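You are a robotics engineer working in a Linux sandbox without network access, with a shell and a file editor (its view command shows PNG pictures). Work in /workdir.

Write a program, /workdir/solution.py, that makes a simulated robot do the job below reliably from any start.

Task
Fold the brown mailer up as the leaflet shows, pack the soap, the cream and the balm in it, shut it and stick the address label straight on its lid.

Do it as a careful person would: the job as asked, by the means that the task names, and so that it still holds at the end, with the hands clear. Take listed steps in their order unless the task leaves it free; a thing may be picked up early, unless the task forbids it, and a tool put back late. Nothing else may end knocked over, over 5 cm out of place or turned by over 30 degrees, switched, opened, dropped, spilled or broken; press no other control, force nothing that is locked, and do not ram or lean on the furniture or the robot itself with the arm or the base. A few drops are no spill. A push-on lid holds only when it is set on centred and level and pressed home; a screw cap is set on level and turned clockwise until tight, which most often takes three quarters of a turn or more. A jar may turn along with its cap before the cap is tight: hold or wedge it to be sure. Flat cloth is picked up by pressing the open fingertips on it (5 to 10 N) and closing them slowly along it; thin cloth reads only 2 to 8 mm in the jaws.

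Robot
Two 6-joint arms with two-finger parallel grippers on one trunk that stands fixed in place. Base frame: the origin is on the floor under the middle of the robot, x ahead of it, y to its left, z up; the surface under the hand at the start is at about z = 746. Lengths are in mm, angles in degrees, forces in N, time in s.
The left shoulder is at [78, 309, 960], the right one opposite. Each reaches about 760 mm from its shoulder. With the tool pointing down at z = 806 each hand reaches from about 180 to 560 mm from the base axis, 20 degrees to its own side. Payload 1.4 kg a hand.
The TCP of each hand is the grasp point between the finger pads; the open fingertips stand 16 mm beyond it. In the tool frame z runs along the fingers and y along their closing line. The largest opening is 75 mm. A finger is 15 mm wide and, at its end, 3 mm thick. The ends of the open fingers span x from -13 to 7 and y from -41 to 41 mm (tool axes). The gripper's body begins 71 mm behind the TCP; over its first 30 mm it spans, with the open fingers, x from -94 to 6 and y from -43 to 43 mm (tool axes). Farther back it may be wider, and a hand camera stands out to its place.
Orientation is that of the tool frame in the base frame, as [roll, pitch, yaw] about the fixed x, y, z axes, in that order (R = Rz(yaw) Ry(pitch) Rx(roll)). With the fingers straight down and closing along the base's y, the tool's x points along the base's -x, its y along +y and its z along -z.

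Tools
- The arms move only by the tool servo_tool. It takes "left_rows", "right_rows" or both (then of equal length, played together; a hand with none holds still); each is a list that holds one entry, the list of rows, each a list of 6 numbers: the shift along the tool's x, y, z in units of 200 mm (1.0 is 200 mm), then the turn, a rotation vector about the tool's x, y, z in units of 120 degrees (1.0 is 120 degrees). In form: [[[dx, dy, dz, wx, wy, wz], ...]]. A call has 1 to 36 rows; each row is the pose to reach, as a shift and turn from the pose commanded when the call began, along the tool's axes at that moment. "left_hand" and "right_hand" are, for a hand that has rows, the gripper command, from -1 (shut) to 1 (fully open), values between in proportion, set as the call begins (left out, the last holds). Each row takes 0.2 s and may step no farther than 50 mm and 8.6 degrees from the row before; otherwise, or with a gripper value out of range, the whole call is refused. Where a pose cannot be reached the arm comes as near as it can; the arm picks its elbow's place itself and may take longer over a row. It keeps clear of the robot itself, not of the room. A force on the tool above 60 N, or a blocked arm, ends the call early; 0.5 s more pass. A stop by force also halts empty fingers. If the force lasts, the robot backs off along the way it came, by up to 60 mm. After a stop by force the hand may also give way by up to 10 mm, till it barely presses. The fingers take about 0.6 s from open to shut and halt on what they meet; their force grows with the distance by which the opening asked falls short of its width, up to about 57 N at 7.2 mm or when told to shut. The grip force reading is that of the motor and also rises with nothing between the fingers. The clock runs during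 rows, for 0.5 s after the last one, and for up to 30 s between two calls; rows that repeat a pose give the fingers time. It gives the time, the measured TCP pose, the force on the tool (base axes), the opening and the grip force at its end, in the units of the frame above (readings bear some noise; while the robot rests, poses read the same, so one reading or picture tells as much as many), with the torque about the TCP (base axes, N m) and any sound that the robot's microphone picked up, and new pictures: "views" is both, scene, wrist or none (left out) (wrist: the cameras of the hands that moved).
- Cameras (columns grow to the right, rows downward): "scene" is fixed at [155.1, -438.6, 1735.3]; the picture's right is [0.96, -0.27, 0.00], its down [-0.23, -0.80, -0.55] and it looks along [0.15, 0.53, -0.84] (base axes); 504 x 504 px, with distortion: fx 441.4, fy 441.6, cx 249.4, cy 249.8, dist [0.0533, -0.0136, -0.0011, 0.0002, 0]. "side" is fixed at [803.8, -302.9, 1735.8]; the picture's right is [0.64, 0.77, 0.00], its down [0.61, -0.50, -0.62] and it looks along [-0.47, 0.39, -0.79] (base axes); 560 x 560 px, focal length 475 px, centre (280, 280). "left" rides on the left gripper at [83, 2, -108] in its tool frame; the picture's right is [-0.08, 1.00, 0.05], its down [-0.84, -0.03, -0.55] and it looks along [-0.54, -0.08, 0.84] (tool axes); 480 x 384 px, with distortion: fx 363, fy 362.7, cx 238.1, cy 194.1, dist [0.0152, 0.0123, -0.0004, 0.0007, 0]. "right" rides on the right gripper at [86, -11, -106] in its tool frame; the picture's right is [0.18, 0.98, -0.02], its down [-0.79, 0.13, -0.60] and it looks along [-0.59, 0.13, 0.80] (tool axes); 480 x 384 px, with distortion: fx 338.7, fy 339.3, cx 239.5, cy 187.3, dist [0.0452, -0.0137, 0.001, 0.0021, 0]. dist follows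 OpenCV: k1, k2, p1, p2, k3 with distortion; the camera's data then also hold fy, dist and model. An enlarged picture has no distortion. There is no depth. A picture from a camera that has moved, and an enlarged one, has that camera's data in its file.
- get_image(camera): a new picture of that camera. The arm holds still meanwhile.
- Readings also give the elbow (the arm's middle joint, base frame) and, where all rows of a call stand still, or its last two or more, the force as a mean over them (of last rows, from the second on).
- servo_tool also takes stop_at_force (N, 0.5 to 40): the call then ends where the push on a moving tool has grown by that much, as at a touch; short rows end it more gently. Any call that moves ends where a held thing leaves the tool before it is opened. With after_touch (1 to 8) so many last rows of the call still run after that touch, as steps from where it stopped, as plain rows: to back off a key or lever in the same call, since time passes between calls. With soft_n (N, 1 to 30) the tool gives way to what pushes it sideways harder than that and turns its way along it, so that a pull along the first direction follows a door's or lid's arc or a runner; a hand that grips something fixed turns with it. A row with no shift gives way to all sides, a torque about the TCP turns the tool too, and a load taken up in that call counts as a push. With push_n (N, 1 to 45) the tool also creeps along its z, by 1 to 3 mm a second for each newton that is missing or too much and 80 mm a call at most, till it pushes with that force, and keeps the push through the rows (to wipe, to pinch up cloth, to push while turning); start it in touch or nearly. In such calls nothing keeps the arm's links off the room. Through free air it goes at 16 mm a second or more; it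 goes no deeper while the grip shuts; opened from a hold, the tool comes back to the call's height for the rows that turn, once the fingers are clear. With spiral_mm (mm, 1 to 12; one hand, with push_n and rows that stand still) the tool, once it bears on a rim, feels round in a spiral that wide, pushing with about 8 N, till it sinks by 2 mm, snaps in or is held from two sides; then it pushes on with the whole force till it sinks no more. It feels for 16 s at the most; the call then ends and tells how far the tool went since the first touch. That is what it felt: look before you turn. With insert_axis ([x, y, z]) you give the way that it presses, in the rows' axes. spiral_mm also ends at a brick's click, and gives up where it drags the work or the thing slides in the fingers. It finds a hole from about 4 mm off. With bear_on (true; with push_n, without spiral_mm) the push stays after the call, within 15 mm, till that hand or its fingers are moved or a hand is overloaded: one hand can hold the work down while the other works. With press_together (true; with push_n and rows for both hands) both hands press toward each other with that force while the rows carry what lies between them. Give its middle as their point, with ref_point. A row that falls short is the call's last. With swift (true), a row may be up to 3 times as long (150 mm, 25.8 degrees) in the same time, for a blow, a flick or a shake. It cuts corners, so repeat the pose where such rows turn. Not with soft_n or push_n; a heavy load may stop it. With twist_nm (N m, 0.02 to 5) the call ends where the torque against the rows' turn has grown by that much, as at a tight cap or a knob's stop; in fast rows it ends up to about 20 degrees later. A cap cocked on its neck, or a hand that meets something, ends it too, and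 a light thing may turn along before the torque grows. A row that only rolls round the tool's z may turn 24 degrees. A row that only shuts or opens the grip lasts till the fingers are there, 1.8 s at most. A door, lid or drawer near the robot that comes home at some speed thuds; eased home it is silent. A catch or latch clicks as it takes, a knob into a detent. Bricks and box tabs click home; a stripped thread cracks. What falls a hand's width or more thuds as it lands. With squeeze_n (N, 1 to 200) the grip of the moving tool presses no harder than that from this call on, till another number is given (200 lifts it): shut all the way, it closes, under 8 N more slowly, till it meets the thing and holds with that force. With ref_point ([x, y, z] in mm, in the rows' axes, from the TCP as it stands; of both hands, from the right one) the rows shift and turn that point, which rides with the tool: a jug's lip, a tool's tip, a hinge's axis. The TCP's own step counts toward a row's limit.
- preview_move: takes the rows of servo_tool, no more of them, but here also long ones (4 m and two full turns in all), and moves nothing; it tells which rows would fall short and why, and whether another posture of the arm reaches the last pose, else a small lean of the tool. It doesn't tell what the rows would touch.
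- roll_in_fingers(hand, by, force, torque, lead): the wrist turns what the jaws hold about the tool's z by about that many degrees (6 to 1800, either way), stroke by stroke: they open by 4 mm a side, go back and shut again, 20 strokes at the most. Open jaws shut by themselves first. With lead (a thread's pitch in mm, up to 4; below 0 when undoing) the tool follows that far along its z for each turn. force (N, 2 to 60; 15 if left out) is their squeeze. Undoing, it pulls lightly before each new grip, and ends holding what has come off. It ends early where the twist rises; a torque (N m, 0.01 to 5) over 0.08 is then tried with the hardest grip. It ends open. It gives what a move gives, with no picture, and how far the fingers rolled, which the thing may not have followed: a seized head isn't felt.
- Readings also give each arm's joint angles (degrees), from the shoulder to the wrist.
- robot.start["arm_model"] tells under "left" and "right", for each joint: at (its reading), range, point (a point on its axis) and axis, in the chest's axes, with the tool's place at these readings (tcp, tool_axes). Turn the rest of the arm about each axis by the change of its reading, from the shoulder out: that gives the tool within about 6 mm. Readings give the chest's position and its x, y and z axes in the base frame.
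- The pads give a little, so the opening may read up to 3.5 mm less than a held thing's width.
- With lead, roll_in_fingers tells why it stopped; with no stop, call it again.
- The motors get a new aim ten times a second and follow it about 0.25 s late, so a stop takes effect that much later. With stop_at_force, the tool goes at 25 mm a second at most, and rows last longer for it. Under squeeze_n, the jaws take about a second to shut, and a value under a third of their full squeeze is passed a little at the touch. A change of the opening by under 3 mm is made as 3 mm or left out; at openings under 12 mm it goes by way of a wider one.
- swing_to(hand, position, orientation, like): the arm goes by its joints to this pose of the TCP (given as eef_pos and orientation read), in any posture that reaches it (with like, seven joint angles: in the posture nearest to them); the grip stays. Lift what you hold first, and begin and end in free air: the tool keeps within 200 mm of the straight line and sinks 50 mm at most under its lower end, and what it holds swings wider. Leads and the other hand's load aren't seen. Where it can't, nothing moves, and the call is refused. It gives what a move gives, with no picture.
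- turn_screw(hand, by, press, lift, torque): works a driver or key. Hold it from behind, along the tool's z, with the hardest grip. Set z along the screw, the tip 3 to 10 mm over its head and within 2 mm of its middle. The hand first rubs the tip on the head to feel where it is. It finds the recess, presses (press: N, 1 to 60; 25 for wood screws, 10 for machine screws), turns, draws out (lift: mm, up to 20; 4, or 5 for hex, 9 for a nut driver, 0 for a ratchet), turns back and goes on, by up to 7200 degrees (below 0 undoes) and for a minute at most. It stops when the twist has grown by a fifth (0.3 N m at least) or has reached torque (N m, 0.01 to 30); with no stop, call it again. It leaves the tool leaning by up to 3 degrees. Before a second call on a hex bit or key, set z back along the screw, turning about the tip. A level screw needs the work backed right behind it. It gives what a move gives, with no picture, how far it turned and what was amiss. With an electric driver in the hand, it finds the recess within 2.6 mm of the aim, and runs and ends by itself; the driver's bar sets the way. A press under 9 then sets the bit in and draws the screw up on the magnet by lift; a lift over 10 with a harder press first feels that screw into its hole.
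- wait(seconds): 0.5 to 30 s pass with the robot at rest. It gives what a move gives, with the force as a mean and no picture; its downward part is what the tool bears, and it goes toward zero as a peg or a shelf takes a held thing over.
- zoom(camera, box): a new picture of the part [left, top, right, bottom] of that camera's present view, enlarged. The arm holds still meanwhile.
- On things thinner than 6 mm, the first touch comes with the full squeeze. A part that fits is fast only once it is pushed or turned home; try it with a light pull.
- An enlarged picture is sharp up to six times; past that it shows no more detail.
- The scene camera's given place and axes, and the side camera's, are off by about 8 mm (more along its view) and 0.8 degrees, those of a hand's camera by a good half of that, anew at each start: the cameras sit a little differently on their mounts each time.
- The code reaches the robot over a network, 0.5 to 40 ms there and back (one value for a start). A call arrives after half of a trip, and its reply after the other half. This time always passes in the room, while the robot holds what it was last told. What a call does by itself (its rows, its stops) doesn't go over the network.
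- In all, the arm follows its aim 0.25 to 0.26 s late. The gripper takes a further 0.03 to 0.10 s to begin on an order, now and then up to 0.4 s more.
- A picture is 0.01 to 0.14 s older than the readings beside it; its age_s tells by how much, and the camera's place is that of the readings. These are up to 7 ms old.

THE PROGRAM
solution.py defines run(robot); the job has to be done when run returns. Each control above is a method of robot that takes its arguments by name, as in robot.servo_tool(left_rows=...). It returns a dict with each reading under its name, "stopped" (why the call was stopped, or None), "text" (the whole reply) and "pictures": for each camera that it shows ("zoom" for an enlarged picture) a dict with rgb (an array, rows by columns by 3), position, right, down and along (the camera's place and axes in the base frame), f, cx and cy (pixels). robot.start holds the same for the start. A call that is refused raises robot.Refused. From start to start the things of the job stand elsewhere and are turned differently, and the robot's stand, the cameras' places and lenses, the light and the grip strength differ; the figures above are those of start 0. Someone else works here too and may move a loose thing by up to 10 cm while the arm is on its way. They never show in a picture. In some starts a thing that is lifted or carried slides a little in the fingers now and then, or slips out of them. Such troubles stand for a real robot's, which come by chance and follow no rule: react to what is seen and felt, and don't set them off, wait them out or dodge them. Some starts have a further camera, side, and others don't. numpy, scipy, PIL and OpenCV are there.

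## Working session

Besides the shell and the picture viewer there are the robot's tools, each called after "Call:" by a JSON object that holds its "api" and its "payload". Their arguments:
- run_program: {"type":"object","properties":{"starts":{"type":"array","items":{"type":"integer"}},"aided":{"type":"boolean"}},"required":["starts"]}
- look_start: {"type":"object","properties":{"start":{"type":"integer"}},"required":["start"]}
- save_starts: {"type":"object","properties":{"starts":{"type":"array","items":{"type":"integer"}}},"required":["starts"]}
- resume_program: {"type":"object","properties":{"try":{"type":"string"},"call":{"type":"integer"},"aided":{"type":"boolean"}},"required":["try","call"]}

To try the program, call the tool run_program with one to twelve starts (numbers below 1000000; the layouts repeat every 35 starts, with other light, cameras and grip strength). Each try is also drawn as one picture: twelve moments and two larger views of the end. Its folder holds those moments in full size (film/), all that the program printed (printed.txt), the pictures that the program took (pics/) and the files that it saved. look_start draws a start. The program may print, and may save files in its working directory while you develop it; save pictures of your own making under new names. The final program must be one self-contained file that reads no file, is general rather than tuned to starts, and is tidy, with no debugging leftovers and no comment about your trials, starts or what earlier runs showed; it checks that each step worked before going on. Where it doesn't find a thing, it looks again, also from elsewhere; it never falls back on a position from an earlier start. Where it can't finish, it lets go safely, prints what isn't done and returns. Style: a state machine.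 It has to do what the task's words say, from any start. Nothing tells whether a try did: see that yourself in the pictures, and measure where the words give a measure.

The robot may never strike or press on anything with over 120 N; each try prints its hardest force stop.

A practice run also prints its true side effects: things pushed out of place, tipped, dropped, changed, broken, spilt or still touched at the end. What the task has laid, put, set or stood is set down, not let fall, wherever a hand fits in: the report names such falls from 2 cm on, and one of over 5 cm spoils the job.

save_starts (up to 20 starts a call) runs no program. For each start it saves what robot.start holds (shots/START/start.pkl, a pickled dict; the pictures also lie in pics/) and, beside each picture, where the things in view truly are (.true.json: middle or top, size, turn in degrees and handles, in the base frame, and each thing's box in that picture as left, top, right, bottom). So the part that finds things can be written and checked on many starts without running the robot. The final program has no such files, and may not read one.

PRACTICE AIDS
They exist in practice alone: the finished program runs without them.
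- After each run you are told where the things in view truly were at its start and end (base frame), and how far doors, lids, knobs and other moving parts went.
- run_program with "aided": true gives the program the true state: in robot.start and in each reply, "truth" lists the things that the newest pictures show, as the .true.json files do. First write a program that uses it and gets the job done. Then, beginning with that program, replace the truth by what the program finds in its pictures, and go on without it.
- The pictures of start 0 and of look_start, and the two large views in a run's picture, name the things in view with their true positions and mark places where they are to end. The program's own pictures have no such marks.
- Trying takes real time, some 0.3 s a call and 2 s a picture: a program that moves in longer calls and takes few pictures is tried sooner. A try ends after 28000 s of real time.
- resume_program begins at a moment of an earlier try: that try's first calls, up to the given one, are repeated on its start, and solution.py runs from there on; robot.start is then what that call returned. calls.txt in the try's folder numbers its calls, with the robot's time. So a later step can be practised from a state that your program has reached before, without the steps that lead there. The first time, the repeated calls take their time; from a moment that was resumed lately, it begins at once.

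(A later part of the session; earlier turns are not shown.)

View /workdir/view/a.png

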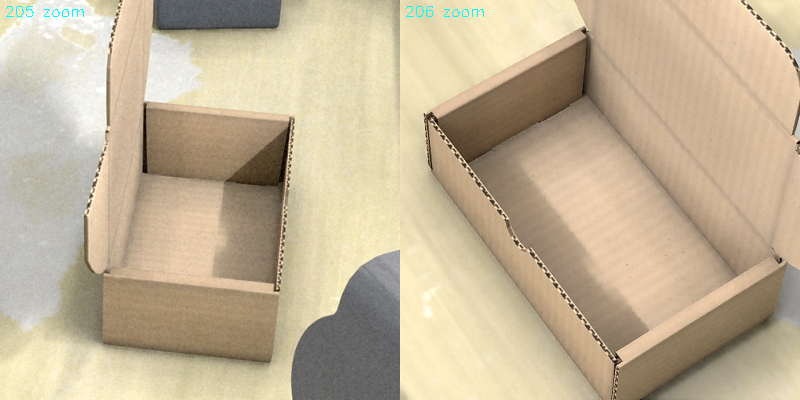

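```bash
cd /workdir; ls; wc -l src/*.py
```

```text
exp
pics
runs
shots
solution.py
src
start0
tools
view
  155 src/a_kin.py
  312 src/b_card.py
  321 src/c_rig.py
  137 src/d_plan.py
  159 src/e_survey.py
  149 src/f_moves.py
  175 src/h_walls.py
  144 src/i_sides.py
  118 src/z_dev.py
 1670 total
```

```bash
cd /workdir; cat src/a_kin.py src/b_card.py
```

```text
import math
import re

import cv2
import numpy as np
from scipy import ndimage
from scipy.optimize import least_squares
from scipy.spatial.transform import Rotation

HANDS = ("left", "right")
JOINTS = [0, 1, 3, 4, 5, 6]
EX, EY, EZ = np.eye(3)
DOWN = np.diag([-1.0, 1.0, -1.0])


# ---------------------------------------------------------------- geometry

def vec(*a):
    return np.array(a, float)


def unit(v):
    return v / np.linalg.norm(v, axis=-1, keepdims=True)


def rot(axis, deg):
    x, y, z = axis
    k = np.array([[0, -z, y], [z, 0, -x], [-y, x, 0]], float)
    a = math.radians(deg)
    return np.eye(3) + math.sin(a) * k + (1 - math.cos(a)) * (k @ k)


def rotvec(w):
    n = math.sqrt(w[0] ** 2 + w[1] ** 2 + w[2] ** 2)
    return rot(np.asarray(w) / n, n) if n > 1e-12 else np.eye(3)


def logrot(r):
    return Rotation.from_matrix(r).as_rotvec(degrees=True)


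def frame(r=None, p=None):
    t = np.eye(4)
    if r is not None:
        t[:3, :3] = r
    if p is not None:
        t[:3, 3] = p
    return t


def inv(t):
    return frame(t[:3, :3].T, -t[:3, :3].T @ t[:3, 3])


def apply(t, pts):
    return np.asarray(pts, float) @ t[:3, :3].T + t[:3, 3]


def hinge(point, axis, deg):
    r = rot(axis, deg)
    return frame(r, point - r @ point)


def wrap(deg, period=360.0):
    return (deg + period / 2) % period - period / 2


def blend(a, b, s):
    w = logrot(a[:3, :3].T @ b[:3, :3])
    return frame(a[:3, :3] @ rotvec(w * s), a[:3, 3] + s * (b[:3, 3] - a[:3, 3]))


def gap(a, b):
    """Shift (mm) and turn (degrees), in base axes, that lead from pose a to pose b."""
    return np.r_[b[:3, 3] - a[:3, 3], logrot(b[:3, :3] @ a[:3, :3].T)]


def nudge(t, d):
    return frame(rotvec(d[3:]) @ t[:3, :3], t[:3, 3] + d[:3])


class Chain:
    """Forward and inverse kinematics of one arm, from the model that the robot gives."""

    def __init__(self, start, hand):
        m = start["arm_model"][hand]
        chest = frame(np.array(start["chest axes"], float).T, start["chest position"])
        self.at = np.array(m["at"], float)[JOINTS]
        self.low, self.high = np.array(m["range"], float)[JOINTS].T
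        self.points = apply(chest, np.array(m["point"], float)[JOINTS])
        self.axes = unit(np.array(m["axis"], float)[JOINTS] @ chest[:3, :3].T)
        tool = chest @ frame(np.array(m["tool_axes"], float).T, m["tcp"])
        self.tool = frame(Rotation.from_matrix(tool[:3, :3]).as_matrix(), tool[:3, 3])

    def links(self, q):
        """The tool's pose, and a point and the direction of each joint's axis; leading axes of q broadcast."""
        a = np.radians(q - self.at)[..., None, None]
        k = np.swapaxes(np.cross(self.axes[:, None], np.eye(3)), 1, 2)
        t = np.tile(np.eye(4), a.shape)
        t[..., :3, :3] += np.sin(a) * k + (1 - np.cos(a)) * (k @ k)
        t[..., :3, 3:] = self.points[..., None] - t[..., :3, :3] @ self.points[..., None]
        for i in range(1, 6):
            t[..., i, :, :] = t[..., i - 1, :, :] @ t[..., i, :, :]
        points = t[..., :3, :3] @ self.points[..., None] + t[..., :3, 3:]
        return t[..., 5, :, :] @ self.tool, points[..., 0], (t[..., :3, :3] @ self.axes[..., None])[..., 0]

    def jacobian(self, q):
        t, points, axes = self.links(q)
        return t, np.vstack([np.cross(axes, t[:3, 3] - points).T * math.pi / 180, axes.T])

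    def solve(self, target, q):
        """Joint angles nearest to the pose, and by how much (mm plus degrees) they miss it."""
        q = np.array(q, float)
        weight = vec(1, 1, 1, 3, 3, 3)
        for _ in range(60):
            t, jac = self.jacobian(q)
            err = gap(t, target)
            if np.abs(err).max() < 0.01:
                break
            jac = jac * weight[:, None]
            step = np.linalg.solve(jac.T @ jac + 0.02 * np.eye(6), jac.T @ (err * weight))
            q = np.clip(q + step * min(1.0, 20 / np.abs(step).max()), self.low, self.high)
        return q, float(np.linalg.norm(err))

    def posture(self, poses):
        """Closed-form joint angles for many tool poses, with the places of elbow, forearm end and wrist."""
        base, shoulder, elbow, fore, pivot, _ = self.points
        upper, lower = np.linalg.norm(elbow - shoulder), np.linalg.norm(fore - elbow)
        centre = pivot + self.axes[4] * ((fore - pivot) @ self.axes[4])
        bend = math.degrees(math.acos((elbow - shoulder) @ (fore - elbow) / upper / lower)) - self.at[2]
        x, z = poses[..., :3, 0], poses[..., :3, 2]
        wrist = poses[..., :3, :3] @ apply(inv(self.tool), centre) + poses[..., :3, 3]
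        out = unit((wrist - base) * vec(1, 1, 0))
        side = np.cross(EZ, out)
        lean = (z * side).sum(-1)
        link = unit(z - lean[..., None] * side)
        end = wrist - np.linalg.norm(centre - fore) * link
        root = base + out * np.hypot(*(shoulder - base)[:2]) + EZ * (shoulder - base)[2]
        far = np.linalg.norm(end - root, axis=-1)
        lift = (np.arctan2(((end - root) * out).sum(-1), (end - root)[..., 2])
                - np.arccos(np.clip((upper ** 2 + far ** 2 - lower ** 2) / (2 * upper * far), -1, 1)))
        fold = np.degrees(np.arccos(np.clip((far ** 2 - upper ** 2 - lower ** 2) / (2 * upper * lower), -1, 1)))
        fold = np.where(fold > 8, fold - bend, -90)
        pitch = np.degrees(np.arctan2((link * out).sum(-1), link[..., 2]))
        rest = np.cross(side, link)
        roll = np.arctan2((x * np.cross(z, rest)).sum(-1), (x * rest).sum(-1))
        mirror = self.axes[0, 2]
        q = np.stack([mirror * np.degrees(np.arctan2(out[..., 1], out[..., 0])), np.degrees(lift), fold,
                      wrap(pitch - np.degrees(lift) - fold), 90 - mirror * np.degrees(np.arcsin(lean)),
                      mirror * np.degrees(roll)], -1)
        knee = root + upper * (np.sin(lift)[..., None] * out + np.cos(lift)[..., None] * EZ)
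        return q, np.stack([root, knee, end, wrist, wrist - 62 * rest], -2)

    def margin(self, q):
        return np.minimum(q - self.low, self.high - q).min(-1)
from a_kin import *  # DEV


# ---------------------------------------------------------------- the mailer's shape
# Mailer frame: origin on the table under the middle of the bottom, x toward the lid,
# y to the left, z up. Lengths are those of the die cut.

THICK = 3.0
MID = THICK / 2
DEPTH, WIDTH, HEIGHT = 56.5, 98.3, 63.0
LID_AT, TUCK_AT, TUCK_END = 119.4, 227.8, 284.4
EAR_AT, EAR_END = 95.0, 147.5
TOP_AT, INNER_AT, INNER_END = 161.4, 168.1, 229.5
WING_AT, WING_END = 86.7, 141.1
SIGN = {"left": 1, "right": -1}


class Panel:
    """A stiff part of the blank. Its rim lists (x, y, cut): cut marks the edge to the next corner."""

    def __init__(self, parent, point, axis, rim, holes=()):
        self.parent, self.point, self.axis = parent, vec(*point, MID), np.array(axis, float)
        self.outline = np.array([c[:2] for c in rim], float)
        places, normals = [], []
        for loop, way in [(rim, 1)] + [(hole, -1) for hole in holes]:
            xy = np.array([c[:2] for c in loop], float)
            nxt = np.roll(xy, -1, 0)
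            way *= np.sign((xy[:, 0] * nxt[:, 1] - xy[:, 1] * nxt[:, 0]).sum())
            for a, b, corner in zip(xy, nxt, loop):
                length = np.linalg.norm(b - a)
                count = max(1, int((length - 3) / 4))
                if corner[2] and length > 4:
                    for s in (np.arange(count) - (count - 1) / 2) * 4 / length + 0.5:
                        places.append([*(a + s * (b - a)), MID])
                        normals.append(way * vec(b[1] - a[1], a[0] - b[0], 0) / length)
        self.places, self.normals = np.reshape(places, (-1, 3)), np.reshape(normals, (-1, 3))
        self.corner = self.outline.min(0) - 2
        cover = np.ones((np.ptp(self.outline, axis=0)[::-1] + 5).astype(int), np.uint8)
        cv2.fillPoly(cover, [np.round((self.outline - self.corner) * 8).astype(np.int32)], 0, shift=3)
        self.beside = ndimage.distance_transform_edt(cover) - ndimage.distance_transform_edt(1 - cover)

    def outside(self, xy):
        """How far points in the panel's plane lie beyond its rim; negative within."""
        within = np.clip(xy - self.corner, 0, np.array(self.beside.shape[::-1]) - 1)
        i = np.round(within).astype(int)
        return self.beside[i[..., 1], i[..., 0]] + np.linalg.norm(xy - self.corner - within, axis=-1)

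    def covers(self, xy):
        return self.outside(xy) < 0


def die_cut():
    def both(half):
        back = [(x, -y, half[i - 1][2] if i else 0) for i, (x, y, _) in enumerate(half)]
        return half + back[::-1]

    slots = [[(a * 17.7, b * 89.6, 1), (a * 41.3, b * 89.6, 1), (a * 41.3, b * 94.1, 1), (a * 17.7, b * 94.1, 1)]
             for a in (1, -1) for b in (1, -1)]
    panels = {
        "bottom": Panel(None, (-DEPTH, 0), -EY, both([(-DEPTH, WIDTH, 0), (DEPTH, WIDTH, 0)]), slots),
        "front": Panel("bottom", (-DEPTH, 0), EY, both(
            [(-DEPTH, 95.7, 0), (-119.1, 95.7, 1), (-119.1, 11, 1), (-113.6, 9.5, 1), (-109.6, 5.5, 1),
             (-108.1, 0.1, 1)])),
        "back": Panel("bottom", (DEPTH, 0), -EY, both([(DEPTH, 95.7, 0), (LID_AT, 95.7, 0)])),
        "lid": Panel("back", (LID_AT, 0), -EY, both(
            [(LID_AT, 87.7, 0), (220.7, 87.7, 1), (228.4, 87.7, 1), (228.4, 82.7, 0)])),
        "tuck": Panel("lid", (TUCK_AT, 0), -EY, both(
            [(TUCK_AT, 82.7, 1), (264.4, 82.7, 1), (272.1, 81.2, 1), (278.5, 76.8, 1), (282.9, 70.4, 1),
             (TUCK_END, 62.7, 1)])),
    }
    ear = [(59.4, EAR_AT, 1), (59.4, 144, 1), (62.6, EAR_END, 1), (101.3, EAR_END, 1), (115.1, 122.8, 1),
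           (116.9, EAR_AT, 0)]
    for side, s in SIGN.items():
        for name, parent, at, rim in (
            ("outer", "bottom", WIDTH, [(-56.5, WIDTH, 1), (-57.7, 104, 1), (-57.7, 162.2, 0), (57.7, 162.2, 1),
                                        (57.7, 104, 1), (56.5, WIDTH, 0)]),
            ("top", side + " outer", TOP_AT, [(-53.7, TOP_AT, 1), (-53.6, INNER_AT, 0), (53.6, INNER_AT, 1),
                                              (53.7, TOP_AT, 0)]),
            ("inner", side + " top", INNER_AT, [
                (-53.6, INNER_AT, 1), (-50.7, INNER_END, 1), (-40.5, INNER_END, 0), (-38.5, 232.5, 0),
                (-20.5, 232.5, 0), (-18.5, INNER_END, 1), (18.5, INNER_END, 0), (20.5, 232.5, 0), (38.5, 232.5, 0),
                (40.5, INNER_END, 1), (50.7, INNER_END, 1), (53.6, INNER_AT, 0)]),
            ("front ear", "front", EAR_AT, [(-x, y, cut) for x, y, cut in ear]),
            ("back ear", "back", EAR_AT, ear),
            ("wing", "lid", WING_AT, [(121.4, WING_AT, 1), (123.9, 98, 1), (130.6, 110, 1), (141.2, 122.2, 1),
                                      (153.7, 132.2, 1), (167.9, WING_END, 1), (202.9, WING_END, 1),
                                      (221.2, WING_AT, 0)]),
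        ):
            panels[f"{side} {name}"] = Panel(parent, (0, s * at), s * EX, [(x, s * y, cut) for x, y, cut in rim])
    return panels


PANELS = die_cut()


def folded(angles):
    """Pose of each panel in the mailer frame. The bottom's own angle tips it about its front crease."""
    poses = {}
    for name, p in PANELS.items():
        poses[name] = poses.get(p.parent, np.eye(4)) @ hinge(p.point, p.axis, angles.get(name, 0.0))
    return poses


def cut_edges(angles):
    """Points along all cut edges with their outward normals and their panels' normals."""
    poses = folded(angles)
    places = np.vstack([apply(poses[n], p.places) for n, p in PANELS.items()])
    normals = np.vstack([p.normals @ poses[n][:3, :3].T for n, p in PANELS.items()])
    faces = np.vstack([np.tile(poses[n][:3, 2], (len(p.places), 1)) for n, p in PANELS.items()])
    return places, normals, faces


EDGE_OWNER = np.concatenate([[n] * len(p.places) for n, p in PANELS.items()])


def in_sight(angles, places, owners, eye):
    """Which points no other panel hides from the eye."""
    seen = np.ones(len(places), bool)
    for name, t in folded(angles).items():
        back = inv(t)
        a, b = apply(back, places), apply(back, eye)
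        s = (MID - a[:, 2]) / (b[2] - a[:, 2] + 1e-9)
        cross = a + s[:, None] * (b - a)
        seen &= ~((s > 0) & (s < 1) & (np.abs(a[:, 2] - MID) > MID + 0.2) & (owners != name)
                  & PANELS[name].covers(cross[:, :2]))
    return seen


# ---------------------------------------------------------------- pictures

class View:
    """A picture with its camera."""

    def __init__(self, picture):
        self.rgb = np.asarray(picture["rgb"], np.uint8)
        axes = np.c_[picture["right"], picture["down"], picture["along"]]
        self.pose = frame(Rotation.from_matrix(axes).as_matrix(), picture["position"])
        self.f = vec(picture["f"], picture.get("fy", picture["f"]))
        self.centre = vec(picture["cx"], picture["cy"]) - 0.5
        self.dist = np.array(picture.get("dist", np.zeros(5)), float)
        log = np.log(self.rgb.astype(np.float32) + 6)
        self.layers = np.dstack([np.log(self.rgb.astype(np.float32) @ np.float32([0.3, 0.59, 0.11]) + 6),
                                 log[..., 0] - log[..., 1], log[..., 1] - log[..., 2]])
        self.free = np.ones(self.rgb.shape[:2], np.float32)

    def distort(self, xy):
        k1, k2, p1, p2, k3 = self.dist
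        x, y = xy[..., 0], xy[..., 1]
        r2 = np.minimum(x * x + y * y, 1.5)
        s = 1 + r2 * (k1 + r2 * (k2 + r2 * k3))
        return np.stack([x * s + 2 * p1 * x * y + p2 * (r2 + 2 * x * x),
                         y * s + p1 * (r2 + 2 * y * y) + 2 * p2 * x * y], -1)

    def project(self, pts, pose):
        c = apply(inv(pose), pts)
        xy = np.clip(c[..., :2] / np.maximum(c[..., 2:], 1e-3), -4, 4)
        return self.distort(xy) * self.f + self.centre

    def rays(self, px, pose):
        seen = (np.asarray(px, float) - self.centre) / self.f
        xy = seen.copy()
        for _ in range(5):
            xy += seen - self.distort(xy)
        return np.concatenate([xy, np.ones_like(xy[..., :1])], -1) @ pose[:3, :3].T

    def on_plane(self, px, pose, z):
        d = self.rays(px, pose)
        return pose[:3, 3] + d * (z - pose[2, 3]) / d[..., 2:]


def sample(image, px):
    """The image's values at these pixels; zero outside."""
    flat = np.ascontiguousarray(px, np.float32).reshape(-1, px.shape[-2], 2)
    out = cv2.remap(image, flat, None, cv2.INTER_LINEAR, borderMode=cv2.BORDER_CONSTANT)
    return out.reshape(px.shape[:-1] + image.shape[2:])


def plan_grid(low, high, step, z):
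    x, y = np.meshgrid(np.arange(low[0], high[0], step), np.arange(low[1], high[1], step))
    return np.dstack([x, y, np.full_like(x, z)])


def placed(x, y, yaw, z=0.0):
    return frame(rot(EZ, yaw), (x, y, z))


def search_blank(view, pose, reach, yaws, step):
    """Best place of the flat blank on the plane z = 0, within reach of the origin, and its score."""
    half = np.ceil((300 + np.asarray(reach)) / step) * step
    px = view.project(plan_grid(-half, half + 1, step, THICK), pose)
    coarse = max(0.5, 0.4 * step * view.f[0] / np.linalg.norm(pose[:3, 3]))
    valid = cv2.erode((sample(view.free, px) > 0.99).astype(np.float32), np.ones((5, 5)))
    red = cv2.GaussianBlur(sample(cv2.GaussianBlur(view.layers[..., 1], (0, 0), coarse), px), (0, 0), 1.0)
    slope = np.dstack(np.gradient(red)[::-1])
    slope *= (valid / (np.linalg.norm(slope, axis=2) + 0.02))[..., None]
    dark = cv2.morphologyEx(view.layers[..., 0], cv2.MORPH_BLACKHAT, np.ones((7, 7)))
    dark = sample(cv2.GaussianBlur(np.clip(dark - 0.1, 0, 0.4), (0, 0), coarse), px) * valid
    dark = cv2.GaussianBlur(dark, (0, 0), 1.0) - cv2.GaussianBlur(dark, (0, 0), 4.0)
    field = np.dstack([slope, 5 * dark]).astype(np.float32)
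    places, normals, _ = cut_edges({})
    size = int(np.ceil(300 / step))
    best = (-1.0, None)
    for yaw in yaws:
        r = rot(EZ, yaw)
        p, n = places @ r.T, normals @ r.T
        facing = (n * unit(pose[:3, 3] - p)).sum(1) > 0.1
        stencil = np.zeros((2 * size + 1, 2 * size + 1, 3), np.float32)
        i = np.round(p[:, :2] / step).astype(int) + size
        np.add.at(stencil, (i[:, 1], i[:, 0]), np.c_[-n[:, :2], facing])
        _, score, _, at = cv2.minMaxLoc(cv2.matchTemplate(field, stencil, cv2.TM_CCORR))
        if score > best[0]:
            best = (score, placed(*((np.array(at) + size) * step - half), yaw))
    return best[1], best[0]


def profiles(view, px, across, reach):
    """The picture's layers along short lines through px, and whether each line is unobstructed."""
    offsets = np.arange(-reach, reach + 0.1, 0.5)
    line = px[:, None] + offsets[None, :, None] * across[:, None]
    along = across[:, None, ::-1] * vec(1, -1)
    values = sum(sample(view.layers, line + k * along) for k in (-1.5, 0, 1.5)) / 3
    return offsets, values, sample(view.free, line) > 0.99


def peaks(offsets, score, spread):
    """Sub-pixel place and height of the best peak in each row, nearer ones preferred."""
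    top = (score >= np.roll(score, 1, 1)) & (score > np.roll(score, -1, 1))
    i = np.argmax(np.where(top, np.minimum(score, 2.5) * np.exp(-0.5 * (offsets / spread) ** 2), 0), 1)
    i = np.clip(i, 1, len(offsets) - 2)
    a, b, c = (score[np.arange(len(i)), i + k] for k in (-1, 0, 1))
    shift = np.clip(0.5 * (a - c) / np.minimum(a - 2 * b + c, -1e-9), -1, 1)
    return offsets[i] + 0.5 * shift, np.where(top[np.arange(len(i)), i] & (np.minimum(a, c) > 0), b, 0)


def match_edges(view, pose, angles, spread, only=None):
    """Look for the mailer's cut edges near where they should show.

    Returns the edge points used, how far off their panel's middle plane each is taken,
    the search directions, the found pixels and a weight for each.
    """
    places, normals, faces = cut_edges(angles)
    sight = unit(pose[:3, 3] - places)
    side = np.sign((faces * sight).sum(1))
    px = view.project(places, pose)
    along = view.project(places + np.cross(faces, normals), pose) - px
    across = unit(along[:, ::-1] * vec(1, -1) + 1e-9)
    across *= np.sign(((view.project(places + normals, pose) - px) * across).sum(1))[:, None]
    width = np.abs(((view.project(places + THICK * faces, pose) - px) * across).sum(1))
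    dark = ((normals * sight).sum(1) > 0) & (width > 0.5)
    lift = np.where(dark, 0, side * MID)
    px = view.project(places + lift[:, None] * faces, pose)
    use = (sample(view.free, px) > 0.99) & in_sight(angles, places, EDGE_OWNER, pose[:3, 3])
    use &= ~crowded(angles, places + 2.6 * normals)
    if only is not None:
        use &= np.isin(EDGE_OWNER, only)
    index = np.flatnonzero(use)
    if not len(index):
        return index, lift[index], across[index], px[index], lift[index]
    px, across, width, dark = px[index], across[index], width[index], dark[index]
    margin = 0.5 * width.max() + 3
    offsets, values, free = profiles(view, px, across, np.ceil(2.5 * spread + margin))
    light = ndimage.gaussian_filter1d(values[..., 0], 1.2, axis=1)
    rise = np.gradient(light, axis=1)
    rows, cols = np.arange(len(px))[:, None], np.arange(len(offsets))[None]
    k = np.maximum(np.round(width), 2).astype(int)[:, None]
    before, after = -rise[rows, np.maximum(cols - k, 0)], rise[rows, np.minimum(cols + k, cols.max())]
    ridge = np.where(np.minimum(before, after) > 0, np.sqrt(np.abs(before * after)), 0) / 0.04
    step = -ndimage.gaussian_filter1d(values[..., 1], 2.5, axis=1, order=1) / 0.009
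    score = np.where(dark[:, None], ridge, step) * ndimage.minimum_filter1d(free, 13, axis=1)
    score[:, np.abs(offsets) > 2.5 * spread + 0.6] = 0
    offset, height = peaks(offsets, score, spread)
    weight = np.clip(height - 0.4, 0, 1) * np.where(dark, 1.0, 0.5)
    return index, lift[index], across, px + offset[:, None] * across, weight


def crowded(angles, points):
    """Which points lie within some panel: an edge so close to another is no clear feature."""
    hit = np.zeros(len(points), bool)
    for name, t in folded(angles).items():
        p = apply(inv(t), points)
        hit |= (np.abs(p[:, 2] - MID) < MID) & PANELS[name].covers(p[:, :2]) & (EDGE_OWNER != name)
    return hit


def refine(x, sigma, measure, spreads):
    """Robust Gauss-Newton fit. measure(x, spread) gives a residual function and weights."""
    x0, x = np.array(x, float), np.array(x, float)
    prior = 1 / np.asarray(sigma, float) ** 2
    for spread in spreads:
        residual, weight = measure(x, spread)
        r = residual(x)
        jac = np.stack([(residual(x + d) - r) / 0.02 for d in 0.02 * np.eye(len(x))], 1)
        step = np.zeros(len(x))
        for _ in range(6):
            w = weight / (1 + ((r + jac @ step) / (0.4 * spread)) ** 2) / (0.5 * spread) ** 2
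            info = jac.T @ (jac * w[:, None])
            step = -np.linalg.solve(info + np.diag(prior), jac.T @ (w * r) + prior * (x - x0))
        x += step
    return x, info, residual(x), weight


def fit_camera(view, pose, angles, sigma, spreads, only=None):
    """The camera's pose in the mailer frame, with its information matrix and the edges' agreement."""
    def measure(x, spread):
        index, lift, across, found, weight = match_edges(view, nudge(pose, x), angles, spread, only)
        places, _, faces = cut_edges(angles)
        pts = places[index] + lift[:, None] * faces[index]
        return (lambda y: ((view.project(pts, nudge(pose, y)) - found) * across).sum(1)), weight

    x, info, r, weight = refine(np.zeros(6), sigma, measure, spreads)
    good = int(((np.abs(r) < 1.2) & (weight > 0.1)).sum())
    return nudge(pose, x), info, good, good / max(len(r), 1)
```

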